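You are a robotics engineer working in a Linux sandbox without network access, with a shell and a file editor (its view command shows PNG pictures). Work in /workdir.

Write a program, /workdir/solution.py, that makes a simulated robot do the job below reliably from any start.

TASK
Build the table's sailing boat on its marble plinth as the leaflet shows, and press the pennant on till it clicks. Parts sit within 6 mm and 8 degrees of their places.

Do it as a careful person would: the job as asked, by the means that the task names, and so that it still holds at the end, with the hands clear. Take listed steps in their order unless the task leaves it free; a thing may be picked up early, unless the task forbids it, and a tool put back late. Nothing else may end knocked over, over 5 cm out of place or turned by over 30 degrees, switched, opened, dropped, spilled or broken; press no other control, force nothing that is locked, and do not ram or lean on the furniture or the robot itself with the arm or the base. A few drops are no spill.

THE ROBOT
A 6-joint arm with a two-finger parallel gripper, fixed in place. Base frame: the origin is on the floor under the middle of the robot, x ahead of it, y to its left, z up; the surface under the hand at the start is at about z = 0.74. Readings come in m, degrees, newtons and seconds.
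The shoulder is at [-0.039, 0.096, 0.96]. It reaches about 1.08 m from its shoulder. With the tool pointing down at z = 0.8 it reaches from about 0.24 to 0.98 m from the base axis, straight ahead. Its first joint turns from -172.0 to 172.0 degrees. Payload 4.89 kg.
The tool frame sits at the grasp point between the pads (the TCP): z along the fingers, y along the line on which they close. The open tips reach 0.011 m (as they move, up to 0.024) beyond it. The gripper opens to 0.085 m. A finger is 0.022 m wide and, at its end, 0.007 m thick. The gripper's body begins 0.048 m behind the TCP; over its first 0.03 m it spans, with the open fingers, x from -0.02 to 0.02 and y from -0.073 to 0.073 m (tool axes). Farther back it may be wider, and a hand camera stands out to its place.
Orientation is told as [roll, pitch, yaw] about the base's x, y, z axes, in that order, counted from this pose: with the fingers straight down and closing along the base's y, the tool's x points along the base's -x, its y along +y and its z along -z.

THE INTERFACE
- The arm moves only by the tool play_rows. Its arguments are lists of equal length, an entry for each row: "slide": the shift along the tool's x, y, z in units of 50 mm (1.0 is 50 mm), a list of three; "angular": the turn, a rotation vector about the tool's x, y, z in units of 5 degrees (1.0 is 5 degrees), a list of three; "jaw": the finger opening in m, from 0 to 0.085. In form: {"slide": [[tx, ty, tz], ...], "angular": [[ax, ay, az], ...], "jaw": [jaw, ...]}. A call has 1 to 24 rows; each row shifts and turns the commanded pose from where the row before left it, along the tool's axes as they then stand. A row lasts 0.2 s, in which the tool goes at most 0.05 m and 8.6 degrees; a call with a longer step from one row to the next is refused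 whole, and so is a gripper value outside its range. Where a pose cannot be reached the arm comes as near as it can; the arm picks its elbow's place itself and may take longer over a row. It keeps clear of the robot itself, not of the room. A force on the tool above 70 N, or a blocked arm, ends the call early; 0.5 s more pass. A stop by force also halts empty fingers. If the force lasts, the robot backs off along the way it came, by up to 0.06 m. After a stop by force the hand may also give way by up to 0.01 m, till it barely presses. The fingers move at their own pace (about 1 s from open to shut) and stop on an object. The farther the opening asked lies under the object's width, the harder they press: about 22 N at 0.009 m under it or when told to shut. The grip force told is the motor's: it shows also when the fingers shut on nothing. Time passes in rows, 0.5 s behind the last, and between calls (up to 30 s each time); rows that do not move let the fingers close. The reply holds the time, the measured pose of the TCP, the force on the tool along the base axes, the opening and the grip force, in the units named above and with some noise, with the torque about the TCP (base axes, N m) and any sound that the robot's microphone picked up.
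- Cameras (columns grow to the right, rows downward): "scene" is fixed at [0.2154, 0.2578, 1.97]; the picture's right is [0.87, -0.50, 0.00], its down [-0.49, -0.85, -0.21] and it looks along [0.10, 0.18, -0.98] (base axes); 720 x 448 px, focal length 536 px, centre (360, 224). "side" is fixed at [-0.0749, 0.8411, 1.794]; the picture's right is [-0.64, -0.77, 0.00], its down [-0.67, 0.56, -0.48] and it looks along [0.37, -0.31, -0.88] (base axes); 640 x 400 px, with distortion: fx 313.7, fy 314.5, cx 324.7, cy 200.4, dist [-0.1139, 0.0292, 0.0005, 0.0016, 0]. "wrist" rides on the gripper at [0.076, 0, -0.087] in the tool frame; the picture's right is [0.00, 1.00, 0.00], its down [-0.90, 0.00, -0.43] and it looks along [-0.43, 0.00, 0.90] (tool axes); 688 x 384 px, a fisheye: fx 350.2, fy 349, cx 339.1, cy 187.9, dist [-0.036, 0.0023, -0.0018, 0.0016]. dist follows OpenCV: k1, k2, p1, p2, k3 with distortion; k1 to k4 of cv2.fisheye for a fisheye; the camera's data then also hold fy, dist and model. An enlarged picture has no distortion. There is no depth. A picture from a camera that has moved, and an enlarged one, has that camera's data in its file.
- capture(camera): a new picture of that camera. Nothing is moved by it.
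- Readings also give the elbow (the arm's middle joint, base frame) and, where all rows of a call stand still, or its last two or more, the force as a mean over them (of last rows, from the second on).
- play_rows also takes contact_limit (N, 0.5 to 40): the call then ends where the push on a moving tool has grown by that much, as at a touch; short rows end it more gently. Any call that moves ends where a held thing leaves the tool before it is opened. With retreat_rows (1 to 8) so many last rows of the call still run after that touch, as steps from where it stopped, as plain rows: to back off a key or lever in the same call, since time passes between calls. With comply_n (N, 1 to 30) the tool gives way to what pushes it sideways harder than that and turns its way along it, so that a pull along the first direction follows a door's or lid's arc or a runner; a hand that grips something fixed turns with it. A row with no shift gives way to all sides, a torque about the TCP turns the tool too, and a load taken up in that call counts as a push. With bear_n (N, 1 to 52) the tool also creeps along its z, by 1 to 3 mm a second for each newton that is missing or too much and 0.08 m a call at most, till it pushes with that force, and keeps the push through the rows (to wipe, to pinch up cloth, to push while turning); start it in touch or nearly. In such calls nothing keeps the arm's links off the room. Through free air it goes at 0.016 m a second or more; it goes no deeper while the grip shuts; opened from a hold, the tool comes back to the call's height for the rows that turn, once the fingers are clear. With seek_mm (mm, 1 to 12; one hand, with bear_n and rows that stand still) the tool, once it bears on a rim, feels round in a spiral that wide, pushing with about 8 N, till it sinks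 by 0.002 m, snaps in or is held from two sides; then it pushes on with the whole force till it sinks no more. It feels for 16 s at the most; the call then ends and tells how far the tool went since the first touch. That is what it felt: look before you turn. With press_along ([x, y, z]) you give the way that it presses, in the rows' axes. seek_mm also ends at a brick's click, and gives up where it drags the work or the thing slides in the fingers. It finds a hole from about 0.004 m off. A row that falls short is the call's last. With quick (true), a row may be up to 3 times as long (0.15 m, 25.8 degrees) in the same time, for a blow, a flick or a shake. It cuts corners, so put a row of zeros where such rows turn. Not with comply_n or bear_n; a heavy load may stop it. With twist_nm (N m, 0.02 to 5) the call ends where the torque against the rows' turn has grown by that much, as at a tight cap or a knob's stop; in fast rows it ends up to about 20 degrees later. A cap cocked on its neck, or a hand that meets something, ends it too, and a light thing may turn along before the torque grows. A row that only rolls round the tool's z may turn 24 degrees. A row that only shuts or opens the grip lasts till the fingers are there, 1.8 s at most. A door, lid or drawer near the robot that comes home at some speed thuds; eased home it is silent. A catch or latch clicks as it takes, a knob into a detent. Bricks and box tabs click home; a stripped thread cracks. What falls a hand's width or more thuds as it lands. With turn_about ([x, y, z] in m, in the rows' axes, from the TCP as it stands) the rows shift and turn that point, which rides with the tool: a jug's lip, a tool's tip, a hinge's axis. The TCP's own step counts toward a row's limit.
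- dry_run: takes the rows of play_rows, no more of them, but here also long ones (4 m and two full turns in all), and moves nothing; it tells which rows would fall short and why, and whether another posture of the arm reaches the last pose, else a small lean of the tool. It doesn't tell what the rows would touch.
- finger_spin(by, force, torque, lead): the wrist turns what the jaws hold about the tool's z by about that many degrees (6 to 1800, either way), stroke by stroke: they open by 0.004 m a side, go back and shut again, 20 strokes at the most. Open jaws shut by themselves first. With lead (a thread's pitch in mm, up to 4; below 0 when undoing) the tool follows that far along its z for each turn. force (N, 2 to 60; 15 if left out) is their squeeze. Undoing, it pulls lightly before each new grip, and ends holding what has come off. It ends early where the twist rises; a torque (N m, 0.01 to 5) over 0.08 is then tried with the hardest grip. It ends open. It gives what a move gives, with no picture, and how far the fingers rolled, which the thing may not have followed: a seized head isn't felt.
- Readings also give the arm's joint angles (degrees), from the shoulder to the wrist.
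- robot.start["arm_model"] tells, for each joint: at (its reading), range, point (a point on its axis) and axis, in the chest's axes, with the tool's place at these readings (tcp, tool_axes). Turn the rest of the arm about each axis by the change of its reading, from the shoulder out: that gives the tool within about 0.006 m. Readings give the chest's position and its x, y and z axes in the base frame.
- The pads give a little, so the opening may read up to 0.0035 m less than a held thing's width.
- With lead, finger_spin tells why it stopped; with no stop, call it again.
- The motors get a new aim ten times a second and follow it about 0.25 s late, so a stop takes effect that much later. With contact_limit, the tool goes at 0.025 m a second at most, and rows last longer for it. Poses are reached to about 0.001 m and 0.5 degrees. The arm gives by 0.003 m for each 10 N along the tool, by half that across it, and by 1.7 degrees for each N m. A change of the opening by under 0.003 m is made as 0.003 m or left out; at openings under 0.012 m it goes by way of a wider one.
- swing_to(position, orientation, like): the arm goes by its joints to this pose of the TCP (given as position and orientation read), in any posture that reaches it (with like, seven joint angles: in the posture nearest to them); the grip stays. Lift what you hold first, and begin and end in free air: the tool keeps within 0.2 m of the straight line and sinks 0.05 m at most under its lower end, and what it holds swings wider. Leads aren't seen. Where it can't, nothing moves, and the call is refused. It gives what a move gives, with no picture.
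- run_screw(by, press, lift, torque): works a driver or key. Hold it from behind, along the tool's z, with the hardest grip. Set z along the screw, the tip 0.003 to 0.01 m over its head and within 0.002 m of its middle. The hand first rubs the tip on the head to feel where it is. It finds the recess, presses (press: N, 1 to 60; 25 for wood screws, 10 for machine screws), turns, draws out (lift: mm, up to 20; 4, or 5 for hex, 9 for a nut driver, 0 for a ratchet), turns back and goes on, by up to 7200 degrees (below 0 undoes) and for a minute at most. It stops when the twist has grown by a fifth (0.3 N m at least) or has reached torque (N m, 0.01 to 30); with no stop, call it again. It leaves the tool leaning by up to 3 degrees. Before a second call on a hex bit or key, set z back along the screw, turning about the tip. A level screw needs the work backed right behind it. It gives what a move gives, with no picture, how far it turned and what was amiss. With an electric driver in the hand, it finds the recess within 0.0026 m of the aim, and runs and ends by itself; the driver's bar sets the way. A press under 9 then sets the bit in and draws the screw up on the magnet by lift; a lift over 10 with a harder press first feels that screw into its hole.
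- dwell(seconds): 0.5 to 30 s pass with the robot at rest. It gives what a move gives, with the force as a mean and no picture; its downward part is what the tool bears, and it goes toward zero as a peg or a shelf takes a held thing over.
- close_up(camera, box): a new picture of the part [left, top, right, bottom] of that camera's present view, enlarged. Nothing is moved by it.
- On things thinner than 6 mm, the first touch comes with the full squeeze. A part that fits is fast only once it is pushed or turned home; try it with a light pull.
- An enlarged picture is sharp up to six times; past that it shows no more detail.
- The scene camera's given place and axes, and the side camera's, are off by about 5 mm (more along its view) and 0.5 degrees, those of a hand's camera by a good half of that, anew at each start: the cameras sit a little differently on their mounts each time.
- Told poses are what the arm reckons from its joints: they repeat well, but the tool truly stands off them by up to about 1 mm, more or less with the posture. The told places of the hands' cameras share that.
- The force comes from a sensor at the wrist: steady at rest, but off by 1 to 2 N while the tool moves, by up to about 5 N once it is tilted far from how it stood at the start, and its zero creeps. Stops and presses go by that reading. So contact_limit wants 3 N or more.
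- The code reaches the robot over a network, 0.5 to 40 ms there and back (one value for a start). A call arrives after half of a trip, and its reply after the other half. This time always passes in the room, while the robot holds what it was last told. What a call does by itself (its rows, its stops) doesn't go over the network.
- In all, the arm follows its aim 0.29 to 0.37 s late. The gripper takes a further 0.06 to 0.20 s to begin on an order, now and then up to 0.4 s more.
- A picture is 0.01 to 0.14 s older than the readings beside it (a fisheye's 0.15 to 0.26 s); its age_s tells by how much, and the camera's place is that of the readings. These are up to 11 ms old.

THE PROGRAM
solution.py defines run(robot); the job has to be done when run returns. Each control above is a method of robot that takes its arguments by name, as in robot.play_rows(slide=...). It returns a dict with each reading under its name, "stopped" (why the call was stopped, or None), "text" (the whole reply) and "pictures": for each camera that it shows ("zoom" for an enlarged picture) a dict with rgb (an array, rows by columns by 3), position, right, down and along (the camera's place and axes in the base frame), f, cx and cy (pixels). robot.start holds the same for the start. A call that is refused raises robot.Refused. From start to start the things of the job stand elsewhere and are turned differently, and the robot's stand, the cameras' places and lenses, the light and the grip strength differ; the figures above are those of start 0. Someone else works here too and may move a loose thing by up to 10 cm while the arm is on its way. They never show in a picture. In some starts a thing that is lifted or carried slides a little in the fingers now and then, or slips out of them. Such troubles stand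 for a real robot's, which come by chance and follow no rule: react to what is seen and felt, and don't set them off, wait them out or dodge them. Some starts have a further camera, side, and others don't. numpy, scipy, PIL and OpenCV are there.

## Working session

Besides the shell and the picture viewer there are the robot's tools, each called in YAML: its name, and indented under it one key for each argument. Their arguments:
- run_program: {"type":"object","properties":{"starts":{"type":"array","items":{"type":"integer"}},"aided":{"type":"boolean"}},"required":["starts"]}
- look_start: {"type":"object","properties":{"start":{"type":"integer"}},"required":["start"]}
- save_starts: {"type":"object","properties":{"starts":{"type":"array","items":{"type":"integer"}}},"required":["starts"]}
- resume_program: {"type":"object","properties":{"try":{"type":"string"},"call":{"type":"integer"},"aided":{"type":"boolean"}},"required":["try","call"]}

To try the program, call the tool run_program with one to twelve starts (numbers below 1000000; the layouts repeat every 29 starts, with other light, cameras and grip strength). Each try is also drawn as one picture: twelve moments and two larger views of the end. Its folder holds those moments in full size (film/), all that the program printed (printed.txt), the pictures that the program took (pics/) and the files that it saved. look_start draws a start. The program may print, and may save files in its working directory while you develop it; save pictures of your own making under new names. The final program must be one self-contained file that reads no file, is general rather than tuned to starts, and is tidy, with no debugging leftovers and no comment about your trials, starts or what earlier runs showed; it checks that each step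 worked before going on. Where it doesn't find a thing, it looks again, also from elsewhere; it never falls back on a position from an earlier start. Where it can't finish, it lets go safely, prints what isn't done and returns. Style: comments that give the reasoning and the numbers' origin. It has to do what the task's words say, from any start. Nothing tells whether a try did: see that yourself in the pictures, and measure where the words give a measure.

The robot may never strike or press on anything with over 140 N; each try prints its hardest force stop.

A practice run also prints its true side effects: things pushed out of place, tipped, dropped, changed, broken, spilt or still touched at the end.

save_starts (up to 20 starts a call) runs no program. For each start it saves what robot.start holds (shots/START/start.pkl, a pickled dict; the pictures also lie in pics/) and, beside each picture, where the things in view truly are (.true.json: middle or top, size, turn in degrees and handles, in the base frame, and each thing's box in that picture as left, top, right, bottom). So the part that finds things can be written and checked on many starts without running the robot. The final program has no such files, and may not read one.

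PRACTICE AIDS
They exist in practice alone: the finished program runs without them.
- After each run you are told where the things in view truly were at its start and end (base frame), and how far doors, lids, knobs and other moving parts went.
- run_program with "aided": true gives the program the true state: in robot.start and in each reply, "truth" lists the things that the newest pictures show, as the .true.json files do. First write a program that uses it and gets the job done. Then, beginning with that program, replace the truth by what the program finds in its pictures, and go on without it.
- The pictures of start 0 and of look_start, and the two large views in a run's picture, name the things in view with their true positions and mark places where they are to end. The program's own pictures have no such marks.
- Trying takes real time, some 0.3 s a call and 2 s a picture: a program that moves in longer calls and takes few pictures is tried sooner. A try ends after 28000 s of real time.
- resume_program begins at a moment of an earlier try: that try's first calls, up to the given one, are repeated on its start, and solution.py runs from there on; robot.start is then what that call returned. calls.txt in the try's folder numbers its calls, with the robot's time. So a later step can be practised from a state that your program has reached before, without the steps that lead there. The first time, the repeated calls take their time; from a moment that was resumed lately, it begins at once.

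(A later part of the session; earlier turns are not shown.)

View /workdir/runs/013_start0/film.png

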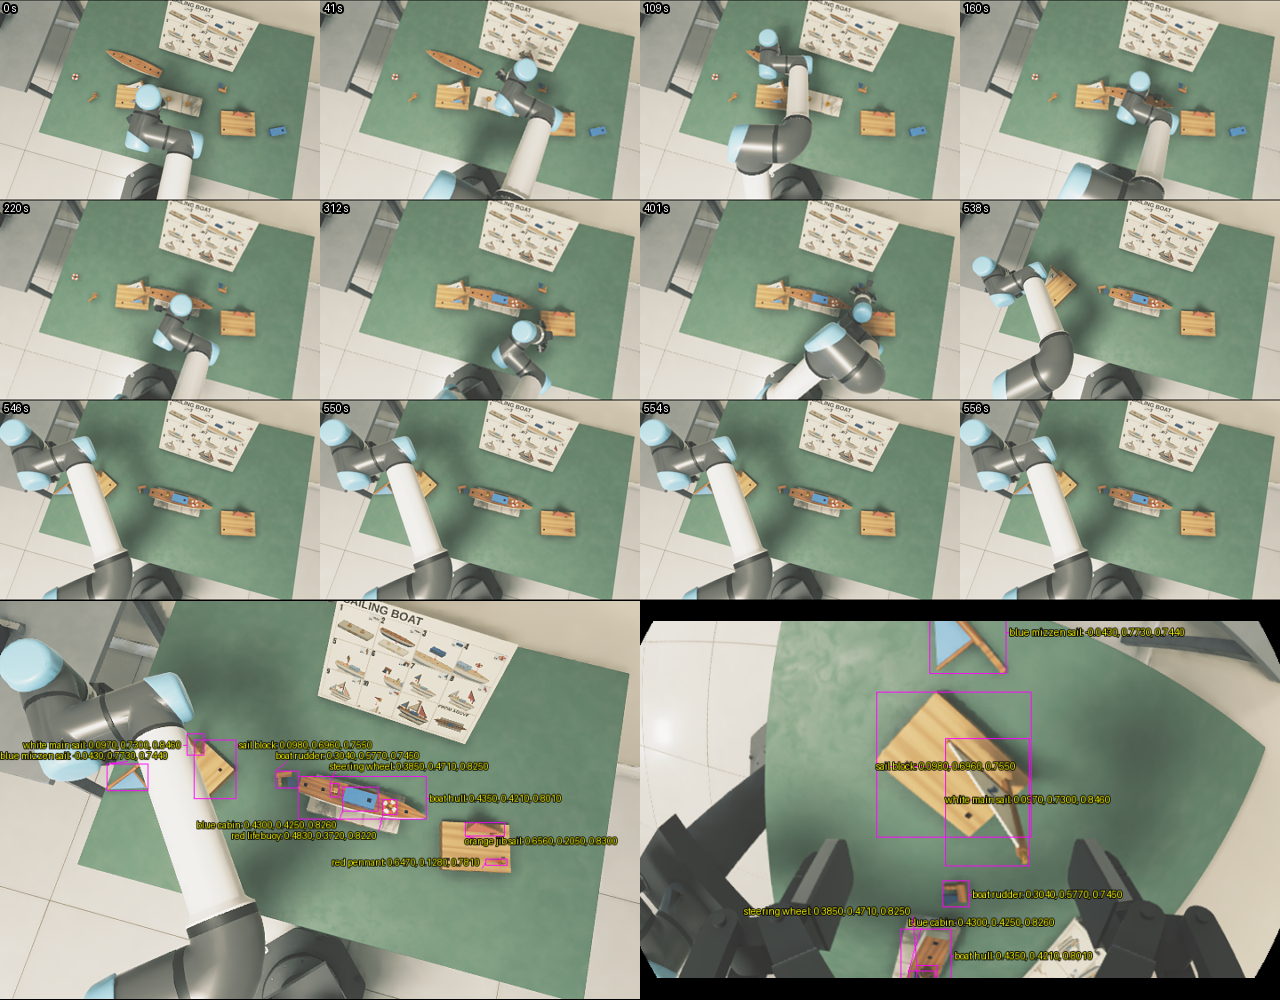

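```bash
cd /workdir && wc -l src/*.py dev/*.py && grep -n "" runs/013_start0/printed.txt | sed -n '300,460p' | cut -c1-220
```

```text
    10 src/00_head.py
    83 src/10_geometry.py
   142 src/20_shapes.py
    98 src/25_parts.py
    24 src/30_hand.py
    89 src/32_arm_model.py
   278 src/40_fit.py
   170 src/45_search.py
   123 src/50_room.py
   101 src/55_arm.py
   117 src/60_world.py
   213 src/65_holds.py
    95 src/70_eyes.py
   204 src/75_scout.py
   263 src/80_builder.py
    19 dev/b2.py
    23 dev/b3.py
    19 dev/b4.py
    71 dev/bundle.py
   259 dev/exp1.py
    85 dev/hooks.py
    19 dev/lib.py
    30 dev/meas.py
    58 dev/params.py
     7 dev/show.py
    26 dev/t1.py
    17 dev/t2.py
    24 dev/t3.py
    42 dev/t4.py
    36 dev/t5.py
    30 dev/t6.py
   100 dev/x0.py
  2875 total
300:[237   366]  take_aim -> True
301:[237   366]  lower wheel (0, 0)
302:[242   372]   . 7 3.5 [380.  475.6 866. ] F [-0.3, 0.1, 0.4] w 0.0315 
303:[243   375]   . 8 10 [380.  475.5 851.2] F [-0.8, 0.1, 0.3] w 0.0315 
304:[244   376]   . 5 6 [380.1 475.4 848.3] F [-1.3, -0.5, 4.5] w 0.0315 
305:[244   376]  lower -> True
306:[244   376]  release wheel
307:[248   380]   fit#111 wheel q=0.52 moved [-0.18 -0.5   0.9 ] [ 0.23 -0.56 -0.15] err [-0.7  -0.24  0.97]
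308:[248   380] DONE wheel [-0.18 -0.5   0.9 ] [ 0.23 -0.56 -0.15] cpu 40 pics 49
309:[248   380] build rudder
310:[248   380]  refresh
311:[249   380]  presence asse 0.00/0.0, asse 0.71/0.8, asse 0.74/1.0, rudd 0.56/1.0
312:[249   380]  pick rudder
313:[249   380]   route
314:[249   380]   route -> None w 0.042 tcp [-13.    19.7   14.69] z [ 0.   -0.77 -0.64] 1.4s
315:[253   394]   fit#112 rudder q=0.64 moved [0.42 0.44 0.7 ] [-0.01  0.29 -0.26] err [-1.03 -0.36 -0.23]
316:[255   397]   . 8 5 [651.8 357.7 775.8] F [0.7, -1.7, 0.6] w 0.0545 
317:[256   399]   . 7 5 [657.6 361.3 766.8] F [0.5, -2.1, 0.9] w 0.0545 
318:[258   400]   aim off [2.15 0.14] [ 15.9  44.6 111.9 191.6  77.9 162.7]
319:[262   406]  show rudder
320:[263   411]   . 24  [492.   27.7 977.3] F [-0.6, 4.2, 2.4] w 0.0421 
321:[264   413]   . 4  [479.4  31.  811.3] F [-0.9, 5.0, 3.0] w 0.0421 
322:[265   414]   . 0  [479.5  31.2 811.5] F [-0.9, 5.0, 2.7] w 0.0421 mean force: [-0.94, 5.09, 2.69]
323:[266   414]   fit#113 rudder q=0.59 moved [-0.23 -3.78 -2.05] [-5.09 -0.03 -0.81] err [-0.26 -0.01 -0.49]
324:[266   414]   fit#114 rudder q=0.59 moved [-0.23 -3.79 -2.05] [-5.13 -0.02 -0.86] err [-0.26 -0.01 -0.49]
325:[266   414]   fit#115 rudder q=0.59 moved [-0.23 -3.77  5.69] [-5.15 -0.02 -0.86] err [-0.26 -0.01 -0.5 ]
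326:[266   414]   fit#116 rudder q=0.59 moved [-0.23 -0.95 -5.45] [ 9.81  0.09 -0.86] err [-0.25 -0.01 -0.5 ]
327:[266   414]   fit#117 rudder q=0.59 moved [-0.23 -2.92  2.04] [ 9.77  0.09 -0.86] err [-0.24 -0.01 -0.5 ]
328:[266   414]   fit#118 rudder q=0.59 moved [-0.23 -5.66  1.96] [-20.08  -0.13  -0.85] err [-0.27 -0.01 -0.49]
329:[266   414]   fit#119 rudder q=0.59 moved [-0.23 -3.63  9.43] [-20.08  -0.13  -0.85] err [-0.27 -0.01 -0.49]
330:[266   414]   fit#120 rudder q=0.12 moved [-0.21  6.57  3.13] [3.47 0.97 1.18] err [ 5.34 -2.33  8.81]
331:[266   414]   fit#121 rudder q=0.57 moved [-0.44  1.76 -0.97] [24.36 -0.25 -0.21] err [ 1.42  0.21 -0.64]
332:[266   414]   fit#122 rudder q=0.48 moved [ -0.26 -11.02  10.66] [-21.54  -0.17  -0.09] err [-3.85  0.03 -0.66]
333:[266   414]   fit#123 rudder q=0.29 moved [-0.59 -5.25 14.67] [-18.24  -1.62  -1.2 ] err [-0.54  0.54 -1.88]
334:[266   414]  show -> True
335:[266   414]  take_aim rudder
336:[267   416]   . 1  [481.5  30.  796.1] F [-1.0, 4.3, 2.1] w 0.0421 
337:[267   416]   aim off [2.1  0.19] [-14.2  33.3 102.3  89.2  90.5 159. ]
338:[268   416]   . 0  [481.4  30.  796.1] F [-0.9, 4.3, 2.2] w 0.0421 mean force: [-0.92, 4.5, 2.2]
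339:[269   416]   fit#124 rudder q=0.65 moved [0.4  0.04 0.27] [-0.18 -0.21  0.48] err [-0.39 -0.35  0.2 ]
340:[269   416]  take_aim -> True
341:[269   416]  lower rudder (0, 0)
342:[270   418]   . 3  [481.   31.  786.5] F [-0.7, 4.3, 1.8] w 0.0421 
343:[271   419]   . 1  [479.7  29.9 786.6] F [-0.4, 4.6, 1.8] w 0.0421 
344:[272   420]   . 5 3.5 [479.7  29.6 784.2] F [-0.5, 4.5, 2.4] w 0.0421 stopped in row 5: the force on the tool changed by as much as was asked; the commanded pose now lies on the row's line, as far along as the tool g
345:[273   421]   . 1  [479.7  29.6 784.2] F [-0.2, 4.6, 2.5] w 0.0421 
346:[273   421]  lower -> True
347:[273   421]  release rudder
348:[274   422]   . 1  [479.7  29.6 784.2] F [-0.2, 4.7, 2.1] w 0.0541 mean force: [-0.48, 4.62, 2.01]
349:[276   425]   . 0  [514.5  21.2 818.8] F [-0.9, 4.3, 2.4] w 0.0541 mean force: [-0.9, 4.12, 1.91]
350:[277   425]   fit#125 rudder q=0.78 moved [-1.17  0.39  0.37] [-0.25 -2.1  -0.21] err [ 0.24 -0.22 -0.54]
351:[277   425]  refresh
352:[278   425]  presence asse 0.59/1.0, asse 0.70/1.0, asse 0.70/1.0, rudd 0.00/0.0
353:[278   425]  pick rudder
354:[278   425]   route
355:[278   425]   route -> hull w 0.012 tcp [ 0.26 -0.   28.49] z [-0.34  0.   -0.94] 0.3s
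356:[282   436]   fit#126 rudder q=0.92 moved [ 0.82 -0.43  0.73] [ 0.11 -0.19  0.43] err [-0.32 -1.18 -0.07]
357:[284   439]   . 8 5 [457.8   9.5 800.2] F [0.1, 0.7, 1.8] w 0.0239 
358:[285   441]   . 7 5 [457.7  16.1 790.9] F [0.4, 0.6, 1.5] w 0.0239 
359:[291   448]  show rudder
360:[294   453]   fit#127 rudder q=0.96 moved [-0.18 -0.17  1.16] [-0.34 -0.59 -0.37] err [ 0.88 -0.89  0.78]
361:[294   453]  show -> True
362:[294   453]  take_aim rudder
363:[297   459]   fit#128 rudder q=0.76 moved [-0.09 -0.11 -0.26] [-0.06 -0.05  0.29] err [ 0.82 -1.55  0.34]
364:[297   459]   fit#129 hull q=0.72 moved [ 0.2  -0.41 -0.11] [ 0.   -0.    0.09] err [-1.04 -1.12 -0.28]
365:[297   459]  take_aim -> True
366:[297   459]  lower rudder (0, 0)
367:[302   465]   . 8 3.5 [332.4 521.8 862. ] F [1.5, -0.6, 2.2] w 0.012 
368:[303   467]   . 8 10 [332.4 521.6 846.1] F [1.8, -0.2, 2.8] w 0.012 
369:[304   469]   . 4 6 [332.4 521.6 843.5] F [-0.7, 1.5, 4.3] w 0.012 
370:[304   469]  lower -> True
371:[304   469]  release rudder
372:[308   473]   fit#130 rudder q=0.00 moved [-0.02 -0.11  0.68] [ 0.56 -0.28  0.33] err [ 0.1  -0.14 -0.16]
373:[308   473]   measure rudder (90, 210) 0.008
374:[314   482]    fit#131 rudder q=0.92 moved [-1.06 -0.54  0.84] [-0.04 -2.71 -0.1 ] err [-0.68  0.13 -0.8 ]
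375:[314   482]   measure -> True
376:[314   482] DONE rudder [-1.06 -0.54  0.84] [-0.04 -2.71 -0.1 ] cpu 45 pics 61
377:[314   482] build mizzen
378:[314   482]  refresh
379:[315   482]  presence asse -0.73/0.0, asse 0.72/0.9, asse 0.75/1.0
380:[315   482]  pick mizzen
381:[315   482]   route
382:[315   482]   route -> hull w 0.011 tcp [ -1.85  -1.29 114.8 ] z [ 0.14  0.1  -0.98] 0.8s
383:[318   488]   fit#132 mizzen q=0.93 moved [0.22 0.55 0.72] [ 0.34 -0.13 -0.16] err [-0.41  0.11  0.47]
384:[320   491]   . 8 5 [259.6 503.6 896.9] F [-0.6, -1.2, 0.3] w 0.0232 
385:[321   493]   . 7 5 [261.6 503.5 885.1] F [-0.4, -1.1, 0.5] w 0.0232 
386:[326   499]   . 9  [262.4 504.  926.9] F [0.0, -1.9, -6.3] w 0.0113 
387:[326   499]  show mizzen
388:[327   501]   . 4  [290.8 419.6 984.4] F [-0.7, -0.6, -4.7] w 0.0108 
389:[328   502]   . 0  [290.8 419.7 983.9] F [-0.5, -0.8, -4.5] w 0.0108 mean force: [-0.51, -0.9, -4.42]
390:[329   502]   fit#133 mizzen q=0.10 moved [ 1.71  2.94 -0.06] [ 1.5  -0.77 -0.25] err [-23.65  32.34   8.1 ]
391:[329   502]   fit#134 mizzen q=0.40 moved [8.88 2.49 2.59] [ 2.28 -6.45  0.49] err [-22.68  29.38   7.54]
392:[329   502]   fit#135 mizzen q=0.31 moved [ 7.4   0.74 -0.61] [ 0.04 -3.68  1.3 ] err [-22.54  28.62  -2.01]
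393:[329   502]   fit#136 mizzen q=0.00 moved [3.41 3.92 0.08] [ 1.97 -1.61 -0.49] err [-36.32  34.55  15.05]
394:[329   502]   fit#137 mizzen q=0.07 moved [9.87 9.34 0.8 ] [ 4.28 -4.31 -0.38] err [-31.12  34.08   4.77]
395:[329   502]   fit#138 mizzen q=0.26 moved [7.53 3.3  2.29] [ 2.32 -5.15 -0.24] err [-6.91 27.84  4.78]
396:[329   502]   fit#139 mizzen q=0.18 moved [ 5.03  0.8  -0.39] [ 0.4  -2.78 -0.96] err [-7.46 27.79 -4.71]
397:[329   502]   fit#140 mizzen q=0.00 moved [0.17 0.22 0.  ] [ 0.11 -0.08 -0.03] err [-53.28  36.66  32.28]
398:[329   502]   fit#141 mizzen q=0.01 moved [2.68 1.93 1.33] [-0.29  0.46 -0.01] err [-49.49  35.95  23.54]
399:[329   502]   fit#142 mizzen q=0.30 moved [-5.2  -3.93  1.18] [-1.18  1.32 -0.24] err [ 5.37 26.43  3.78]
400:[329   502]   fit#143 mizzen q=0.23 moved [ 0.43  0.02 -0.04] [ 0.08 -0.39 -0.3 ] err [10.7  25.5  -2.95]
401:[329   502]  show -> False
402:[329   502]  lay_down mizzen
403:[330   505]   . 10  [  8.9 717.2 937.6] F [-0.6, -0.3, 0.5] w 0.0108 heard: thud
404:[331   510]   . 24 3.5 [  8.9 717.2 897.5] F [-0.2, -0.3, 1.2] w 0.0108 stopped in row 22: the force on the tool changed by as much as was asked; the commanded pose now lies on the row's line, as far along as the too
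405:[333   514]   identify mizzen
406:[336   516]    fit#144 mizzen q=0.00 moved [0.29 0.01 0.27] [ 0.02 -0.53  0.  ] err [ 83.08 -79.43   0.29]
407:[336   516]    presence mizz -0.07/1.0
408:[336   516]    fit#145 mizzen q=0.00 moved [0.59 0.02 0.03] [ 0.01 -0.27 -0.  ] err [ 90.63 -51.57   0.29]
409:[336   516]    presence mizz -0.01/1.0
410:[336   516]    fit#146 mizzen q=0.01 moved [-0.32  0.01 -0.85] [0.06 1.71 0.  ] err [ 85.66 -68.85   0.29]
411:[336   516]    presence mizz -0.05/1.0
412:[336   516]    fit#147 mizzen q=0.01 moved [-3.24  0.15 -2.03] [0.14 2.9  0.01] err [ 70.92 -55.31   0.29]
413:[336   516]    presence mizz -0.08/1.0
414:[336   516]    fit#148 mizzen q=0.06 moved [6.5  0.28 0.44] [ 0.21 -4.98  0.01] err [ 72.7  -62.17   0.29]
415:[340   526]    presence mizz -0.09/1.0
416:[340   526]    fit#149 mizzen q=0.00 moved [ 1.05 -1.76 -0.84] [-2.14  0.78  2.84] err [ 87.81 -49.83  -0.02]
417:[340   526]    presence mizz -0.05/1.0, mizz -0.19/1.0
418:[340   526]    fit#150 mizzen q=0.01 moved [ 2.03 -5.86  1.49] [ 2.   -3.9  -8.57] err [ 84.79 -48.05   9.4 ]
419:[340   526]    presence mizz -0.02/1.0, mizz -0.04/1.0
420:[340   526]    fit#151 mizzen q=0.01 moved [-3.29 -6.08 -1.93] [-2.85  2.86 -5.76] err [ 94.76 -65.55  -6.58]
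421:[340   526]    presence mizz -0.02/1.0, mizz -0.02/1.0
422:[340   526]    fit#152 mizzen q=0.02 moved [-3.67 -2.3   1.25] [-0.61  4.02 -2.42] err [ 59.84 -61.12  55.02]
423:[340   526]    presence mizz -0.68/1.0, mizz -0.70/0.9
424:[340   526]    fit#153 mizzen q=0.04 moved [-2.57  0.27 -4.02] [ 0.21  4.61 -8.91] err [ 91.34 -70.01  -1.73]
425:[340   526]   presence mizz -0.07/1.0, mizz -0.27/1.0
426:[340   526]   identify -> False
427:[340   526]  find mizzen
428:[343   534]   identify mizzen
429:[346   538]    fit#154 mizzen q=0.95 moved [ 6.15 -0.15  6.84] [ 0.38 -7.3   0.18] err [-0.45  0.3   0.85]
430:[346   538]    presence mizz 0.23/1.0
431:[346   538]    fit#155 mizzen q=0.23 moved [ 2.98 -0.16  4.72] [-0.14 -4.38 -0.15] err [-3.01  0.03  0.3 ]
432:[346   538]    presence mizz -0.00/1.0
433:[346   538]    fit#156 mizzen q=0.23 moved [4.65 1.09 1.97] [ 1.29 -3.38  0.26] err [-18.17  17.11   0.29]
434:[346   538]    presence mizz -0.19/1.0
435:[346   538]    fit#157 mizzen q=0.03 moved [ 0.39  0.04 -1.33] [ 0.09  0.66 -0.03] err [ 6.63 12.82  0.3 ]
436:[346   538]    presence mizz -0.15/1.0
437:[346   538]    fit#158 mizzen q=0.02 moved [ 0.8   0.02 -1.32] [ 0.    0.34 -0.04] err [-23.65  11.82   0.3 ]
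438:[346   538]   presence mizz -0.28/1.0
439:[346   538]   identify -> True
440:[346   538]  refresh
441:[347   538]   presence asse 0.58/1.0, asse -0.80/1.0
442:[347   538]   find sail block
443:[347   538]    fit#159 assembly q=0.65 moved [-0.37  0.7  -0.  ] [ 0.    0.   -1.28]
444:[347   538]    fit#160 assembly q=0.41 moved [6.77 1.   0.  ] [ 0.   -0.   -0.48]
445:[347   538]    fit#161 assembly q=0.42 moved [ 4.73 -5.37  0.  ] [-0.   -0.   -1.16]
446:[347   538]    presence asse 0.65/0.4, asse 0.65/0.4, asse 0.62/0.4
447:[347   538]    identify sail block
448:[350   543]     fit#162 assembly q=0.76 moved [-5.94  1.58  0.11] [ 0.43 -0.36 -1.04]
449:[350   543]     presence asse 0.27/1.0
450:[350   543]     fit#163 assembly q=0.46 moved [0.52 4.11 0.11] [0.14 0.05 4.88]
451:[350   543]     presence asse 0.05/1.0
452:[350   543]     fit#164 assembly q=0.05 moved [0.03 1.61 0.  ] [ 0.3  -0.05  4.19]
453:[350   543]     presence asse 0.08/1.0
454:[350   543]     fit#165 assembly q=0.04 moved [-1.02 -0.4  -0.  ] [ 0.16 -0.12 -0.38]
455:[350   543]     presence asse 0.06/1.0
456:[350   543]     fit#166 assembly q=0.03 moved [ 1.17 -3.27 -0.01] [-0.08 -0.01 -0.76]
457:[350   543]    presence asse 0.03/1.0
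458:[350   543]    identify -> True
459:[350   543]  presence asse 0.76/1.0, mizz 0.00/0.0
460:[350   543]  pick mizzen
```

```bash
cd /workdir && cat src/00_head.py src/10_geometry.py src/20_shapes.py src/25_parts.py src/30_hand.py
```

```text
import copy
from functools import cached_property, lru_cache
from itertools import chain, islice, product

import cv2
import numpy as np
from scipy.ndimage import gaussian_filter1d
from scipy.spatial import ConvexHull, cKDTree
from scipy.spatial.transform import Rotation

# --------------------------------------------------------------------------- geometry
# Poses are 4 x 4 matrices, lengths are metres, and angles are degrees.

UP = np.array([0.0, 0.0, 1.0])


def pose(position=(0, 0, 0), rotation=None):
    result = np.eye(4)
    result[:3, 3] = position
    if rotation is not None:
        result[:3, :3] = rotation
    return result


def turn(axis, degrees):
    """A pure rotation about "x", "y", "z" or a unit vector."""
    if isinstance(axis, str):
        axis = np.eye(3)["xyz".index(axis)]
    return pose(rotation=cv2.Rodrigues(np.radians(degrees) * np.asarray(axis, float))[0])


def nudge(step):
    """The pose for six numbers: a shift and a rotation vector in radians."""
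    return pose(step[:3], cv2.Rodrigues(np.array(step[3:6], float))[0])


def as_step(transform):
    """The inverse of nudge."""
    return np.r_[transform[:3, 3], Rotation.from_matrix(transform[:3, :3]).as_rotvec()]


def inverse(transform):
    back = transform[:3, :3].T
    return pose(-back @ transform[:3, 3], back)


def apply(transform, points):
    return np.asarray(points, float) @ transform[:3, :3].T + transform[:3, 3]


def shifted(transform, shift):
    """The same pose, moved along the base axes."""
    return pose(transform[:3, 3] + shift, transform[:3, :3])


def unit(vectors):
    vectors = np.asarray(vectors, float)
    return vectors / np.maximum(np.linalg.norm(vectors, axis=-1, keepdims=True), 1e-12)


def angle_between(first, second):
    return float(np.degrees(np.arccos(np.clip(unit(first) @ unit(second), -1, 1))))


def tipping(start, end):
    """The least rotation that takes one direction to another."""
    axis = np.cross(start, end)
    return turn(unit(axis) if np.linalg.norm(axis) > 1e-9 else "x", angle_between(start, end))


def difference(first, second):
    """The distance and the angle between two poses."""
    cosine = (np.trace(first[:3, :3].T @ second[:3, :3]) - 1) / 2
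    return (float(np.linalg.norm(first[:3, 3] - second[:3, 3])),
            float(np.degrees(np.arccos(np.clip(cosine, -1, 1)))))


def between(first, second, share):
    """The pose that lies the given share of the straight way from one pose to another."""
    swing = as_step(inverse(first) @ second)[3:] * share
    return pose(first[:3, 3] * (1 - share) + second[:3, 3] * share,
                first[:3, :3] @ cv2.Rodrigues(swing)[0])


def heading(transform):
    return float(np.degrees(np.arctan2(transform[1, 0], transform[0, 0])))


def levelled(transform):
    """The upright pose with the same place and heading."""
    return pose(transform[:3, 3]) @ turn("z", heading(transform))


# --------------------------------------------------------------------------- shapes
# Every thing is a union of painted convex solids, given by their corners in millimetres.

# The paints' median colours in pictures that are balanced so that the cloth has its colour.
PAINTS = {
    "table": (112, 150, 118), "wood": (181, 148, 94), "pine": (199, 177, 112),
    "brass": (174, 143, 76), "hole": (57, 62, 57), "blue": (102, 160, 185),
    "navy": (84, 115, 125), "red": (175, 103, 80), "orange": (180, 115, 84),
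    "white": (238, 249, 214), "marble": (213, 223, 187), "hand": (44, 50, 46),
}
PAINT = {name: index for index, name in enumerate(PAINTS)}


def box(x, y, z):
    return np.array([(a, b, c) for a in x for b in y for c in z], float)


def rounded_box(x, y, z, radius):
    """A box whose edges are rounded, with three facets to the quarter circle."""
    core = box(*[(low + radius, high - radius) for low, high in (x, y, z)])
    side, slant = radius, radius * np.sqrt(0.5)
    bumps = np.array([(side, 0, 0), (0, side, 0), (0, 0, side), (slant, slant, 0),
                      (slant, 0, slant), (0, slant, slant)])
    outward = np.sign(core - core.mean(0))
    return (core[:, None] + outward[:, None] * bumps).reshape(-1, 3)


def lathe(profile, x=0.0, sides=20):
    """An upright round solid at the given x, from (z, radius) pairs."""
    angles = np.arange(sides) * 2 * np.pi / sides
    return np.array([(x + r * np.cos(a), r * np.sin(a), z) for z, r in profile for a in angles])


def rod(start, end, radius, sides=12):
    start, end = np.array(start, float), np.array(end, float)
    along = unit(end - start)
    first = unit(np.cross(along, (0.3, 1.0, 0.0) if abs(along[1]) < 0.9 else (1.0, 0.0, 0.0)))
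    angles = np.arange(sides)[:, None] * 2 * np.pi / sides
    ring = radius * (np.cos(angles) * first + np.sin(angles) * np.cross(along, first))
    return np.vstack([start + ring, end + ring])


def plate(outline, thickness):
    """A flat piece in the boat's middle plane, from (x, z) corners."""
    return np.array([(x, y, z) for x, z in outline for y in (-thickness / 2, thickness / 2)])


def ring_pieces(radius, tube, count, sides=12):
    """A torus round z, as convex pieces."""
    around = np.arange(sides) * 2 * np.pi / sides
    reach, height = radius + tube * np.cos(around), tube * np.sin(around)
    cuts = [np.c_[reach * np.cos(a), reach * np.sin(a), height]
            for a in np.arange(count + 1) * 2 * np.pi / count]
    return [np.vstack(pair) for pair in zip(cuts, cuts[1:])]


def square_hole(x, y, z, width):
    """The mouth of a hole, as a dark patch that stands a hair above the surface."""
    return box((x - width / 2, x + width / 2), (y - width / 2, y + width / 2), (z + 0.01, z + 0.04))


class Shape:
    """Painted convex solids, with what is needed to cast rays and to draw outlines."""

    def __init__(self, solids):
        corners, planes, edges, self.first_plane = [], [], [], []
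        volumes = []
        corner_count = plane_count = 0
        for number, (points, _) in enumerate(solids):
            hull = ConvexHull(points / 1000)
            _, kept, face = np.unique(np.round(hull.equations, 5) + 0.0, axis=0,
                                      return_index=True, return_inverse=True)
            face = face.ravel() + plane_count
            for one, triangle in enumerate(hull.simplices):
                for opposite, other in enumerate(hull.neighbors[one]):
                    if face[one] < face[other]:
                        ends = np.delete(triangle, opposite) + corner_count
                        edges.append((*ends, face[one], face[other], number))
            self.first_plane.append(plane_count)
            corners.append(hull.points)
            planes.append(hull.equations[kept])
            volumes.append(hull.volume)
            corner_count += len(points)
            plane_count += len(kept)
        self.solids = corners
        self.first_corner = np.cumsum([0] + [len(points) for points in corners[:-1]])
        self.corners = np.vstack(corners)
        self.planes = np.vstack(planes)
        self.edges = np.array(edges)
        self.paints = np.array([PAINT[paint] for _, paint in solids])
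        self.low, self.high = self.corners.min(0), self.corners.max(0)
        self.middle = (self.low + self.high) / 2
        self.balance = np.average([points.mean(0) for points in corners], 0, volumes)
        self.radius = float(np.linalg.norm(self.corners - self.middle, axis=1).max())

    def cast(self, origin, rays):
        """For unit rays in the shape's frame: how far each goes, and which solid it meets."""
        reach, solid = np.full(len(rays), np.inf), np.zeros(len(rays), int)
        to_middle = self.middle - origin
        near = np.flatnonzero(to_middle @ to_middle - (rays @ to_middle) ** 2 < self.radius ** 2)
        gap = -(self.planes[:, :3] @ origin + self.planes[:, 3])
        for begin in range(0, len(near), 2000):
            chosen = near[begin:begin + 2000]
            slope = rays[chosen] @ self.planes[:, :3].T
            slope[slope == 0] = 1e-12
            meets = gap / slope
            enter = np.maximum.reduceat(np.where(slope < 0, meets, -np.inf), self.first_plane, 1)
            leave = np.minimum.reduceat(np.where(slope > 0, meets, np.inf), self.first_plane, 1)
            enter[(enter >= leave) | (enter < 0)] = np.inf
            reach[chosen], solid[chosen] = enter.min(1), enter.argmin(1)
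        return reach, solid

    def rim(self, eye):
        """The edges that bound each solid as seen from a point in the shape's frame."""
        facing = self.planes[:, :3] @ eye + self.planes[:, 3] > 0
        return self.edges[facing[self.edges[:, 2]] != facing[self.edges[:, 3]]]

    def on_floor(self, rotation):
        """The pose with this turn in which the shape rests on z = 0, its middle over the origin."""
        x, y, _ = apply(rotation, self.middle)
        return shifted(rotation, (-x, -y, -apply(rotation, self.corners)[:, 2].min()))

    def resting(self, down):
        """How the shape comes to rest when the given side is down: with its weight lowest."""
        faces = ConvexHull(self.corners).equations
        faces = faces[faces[:, :3] @ unit(down) > np.cos(np.radians(20))]
        return self.on_floor(tipping(faces[np.argmax(faces @ np.r_[self.balance, 1]), :3], -UP))

    @cached_property
    def cloud(self):
        """Points on the outside, about 3 mm apart (more on large things), for clearances."""
        spacing = max(0.003, self.radius / 35)
        found = []
        for points in self.solids:
            for a, b, c in points[ConvexHull(points).simplices]:
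                steps = int(np.linalg.norm([b - a, c - a, c - b], axis=1).max() / spacing) + 1
                i, j = np.triu_indices(steps + 1)
                found.append(a + np.outer(i, b - a) / steps + np.outer(j - i, c - a) / steps)
        found = np.vstack(found)
        return found[np.unique(np.round(found / spacing), axis=0, return_index=True)[1]]


# --------------------------------------------------------------------------- the kit
# All sizes were measured in close-ups of the hand's camera. A part's frame has x toward the bow
# and z up; its origin lies on the axis of its tenon or hole, at the level that it is seated on.

TABLE = 0.74
HOLE = 8.6                # square holes; the 8 mm tenons have chamfers of 0.9 mm
TENON = 22.0              # how deep a tenon goes in
DECK_HOLES = {"rudder": -145, "mizzen": -100, "wheel": -68, "main sail": 16, "jib": 112}
SPARE_X = {"sail block": -50, "fittings block": -71}      # each block has one empty hole
DECK_HALF_WIDTHS = (20.0, 22.6, 24.7, 26.45, 27.75, 28.6, 29.0, 29.05, 28.8, 28.2, 27.05, 25.2,
                    22.5, 18.95, 14.4, 8.8, 2.0)          # every 20 mm from stern to bow


def tenon(top):
    return np.vstack([box((-4, 4), (-4, 4), (top, 1.5 - TENON)),
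                      box((-3.1, 3.1), (-3.1, 3.1), (-TENON,))]), "wood"


def plinth_solids():
    solids = [(rounded_box((-120, 120), (-50, 50), (0, 20), 1.5), "marble"),
              (box((-35, 35), (-50.4, -50), (3, 17)), "brass")]         # the name plate
    for x, radius in ((-50, 5.5), (50, 4.0)):       # the thick peg is the one toward the stern
        solids += [(lathe([(20, 13), (30, 13)], x), "brass"),
                   (lathe([(30, radius), (43, radius), (46, radius - 1.85)], x), "brass")]
    return solids


def hull_solids():
    def waterline(z, length, width):
        return np.array([(x * length, side * half * width, z) for side in (-1, 1)
                         for x, half in zip(range(-160, 161, 20), DECK_HALF_WIDTHS)])
    lines = [waterline(0, 1, 1), waterline(-0.3, 1, 1), waterline(-26.4, 0.93, 0.94),
             waterline(-46, 0.75, 0.63)]
    solids = [(np.vstack(lines[k:k + 2]), paint) for k, paint in enumerate(("wood", "white", "navy"))]
    solids += [(square_hole(x, 0, 0, HOLE), "hole") for x in DECK_HOLES.values()]
    return solids + [(lathe([(0, 4), (8.5, 4), (12, 2.3)], -28), "brass"),      # the cabin's peg
                     (lathe([(0, 6), (12.5, 6), (16, 4)], 70), "brass")]        # the bollard


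def wheel_solids():
    hub = np.array([-8.0, 0.0, 23.5])
    solids = [tenon(0), (rounded_box((-6, 6), (-6, 6), (0, 27.4), 0.9), "brass")]
    solids += [(piece[:, [2, 0, 1]] + hub, "wood") for piece in ring_pieces(12.55, 1.83, 16, 8)]
    for angle in np.arange(4) * np.pi / 4:
        spoke = 17 * np.array([0, np.cos(angle), np.sin(angle)])
        solids.append((rod(hub - spoke, hub + spoke, 1.13, 6), "wood"))
    return solids


def mast_solids(foot, top, boom, tack, clew, head, paint):
    """A round mast on a square tenon, with a boom (x, z, radius) and a triangular sail."""
    boom_end, boom_z, boom_radius = boom
    return [tenon(foot), (lathe([(foot, 5.47), (top, 5.47)]), "wood"),
            (rod((-4.5, 0, boom_z), (boom_end, 0, boom_z), boom_radius), "wood"),
            (plate([(-5.2, tack), (clew, tack), (-5.2, head)], 2.5), paint)]


def block_solids(spare_x):
    return [(box((-85, 85), (-60, 60), (0, 30)), "pine"), (square_hole(spare_x, -35, 30, HOLE), "hole")]


SOLIDS = {
    "plinth": plinth_solids(),
    "hull": hull_solids(),
    "cabin": [(box((-62, 16), (-18, 18), (0, 20)), "blue")]
    + [(square_hole(x, 0, z, 10.3), "hole") for x, z in ((0, 20), (0, -0.05), (-44, -0.05))],
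    "lifebuoy": [(piece + (0, 0, 5.3), "white" if k // 3 % 2 else "red")
                 for k, piece in enumerate(ring_pieces(12.75, 5.3, 24, 14))],
    "wheel": wheel_solids(),
    "rudder": [tenon(-0.4), (rounded_box((-34, 8), (-6, 6), (-0.4, 15), 1.4), "wood"),
               (plate([(-20, -0.4), (-34, -0.4), (-45.9, -28), (-20, -28)], 4.2), "navy")],
    "mizzen": mast_solids(22.8, 115.0, (-63.9, 34.0, 2.9), 37.3, -60.4, 110.3, "blue"),
    "jib": [tenon(28), (rod((20.5, 0, 24.3), (-78.2, 0, 141.7), 2.07), "wood"),
            (plate([(18.6, 24.4), (-73.8, 28.1), (-77.9, 140.5)], 2.4), "orange")],
    "main sail": mast_solids(41.1, 165.0, (-99.9, 50.1, 2.9), 53.4, -96.6, 160.7, "white")
    + [(lathe([(165, 3.2), (176.3, 3.2), (178, 2.1)]), "brass")],
    "pennant": [(lathe([(0, 7.5), (18.7, 7.5), (22, 5.45)]), "brass"),
                (plate([(-7, 3.2), (-7, 19.6), (-41, 11.85)], 2.0), "red")],
    **{block: block_solids(x) for block, x in SPARE_X.items()},
    "leaflet": [(np.vstack([box((-210, 210), (-97, 50), (0,)), box((-210, 210), (53,), (265,)),
                            box((-130, 130), (97,), (0,))]), "white")],
}
SHAPES = {name: Shape(solids) for name, solids in SOLIDS.items()}

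# The sides that a thing can lie on; the most usual one comes first.
BOTTOM, TOP, PORT, STARBOARD, BOW, STERN = -UP, UP, (0, 1, 0), (0, -1, 0), (1, 0, 0), (-1, 0, 0)
DOWN_SIDES = {
    "hull": [BOTTOM, (0, 1, -0.2), (0, -1, -0.2), TOP],
    "cabin": [BOTTOM, TOP, PORT, STARBOARD],
    "wheel": [BOW, STERN, PORT, STARBOARD],
    "rudder": [PORT, STARBOARD, (0.2, 0, -1), TOP, BOW],
    "mizzen": [PORT, STARBOARD], "jib": [PORT, STARBOARD], "main sail": [PORT, STARBOARD],
    "pennant": [BOTTOM, TOP, (-0.2, 1, 0), (-0.2, -1, 0)],
}
RESTS = {name: [shape.resting(side) for side in DOWN_SIDES.get(name, [BOTTOM])]
         for name, shape in SHAPES.items()}


def finger_reach(jaw):
    """How far the tips stand beyond the TCP. They swing on links, from 0.011 m when open to
    0.024 m when shut, and an arc of radius 0.057 m passes through these two figures."""
    sine = jaw / 2 / 0.057 - 0.096
    return 0.024 - 0.057 * (1 - np.sqrt(1 - sine ** 2))


@lru_cache(maxsize=None)
def hand_shape(jaw_mm):
    """The hand as its camera sees it, a little too large, to mask what it hides."""
    half, tip = jaw_mm / 2, finger_reach(jaw_mm / 1000) * 1000
    solids = [box((-39, 39), (-40, 40), (-140, -62))]
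    for side in (-1, 1):
        flip = (1, side, 1)
        solids.append(box((-12.5, 12.5), (half - 0.5, half + 9), (tip - 40, tip + 1.5)) * flip)
        solids.append(np.vstack([box((-15, 15), (half + 4, half + 14), (tip - 20,)),
                                 box((-16, 16), (half - 2, half + 32), (tip - 58, tip - 40))]) * flip)
        solids.append(np.vstack([box((-21, 21), (half - 2, half + 14), (tip - 46, tip - 34)),
                                 box((-21, 21), (4, 22), (-85, -70))]) * flip)
        solids.append(np.vstack([box((-15, 15), (half + 15, half + 33), (tip - 58, tip - 42)),
                                 box((-15, 15), (30, 70), (-100, -80))]) * flip)
    return Shape([(points, "hand") for points in solids])
```

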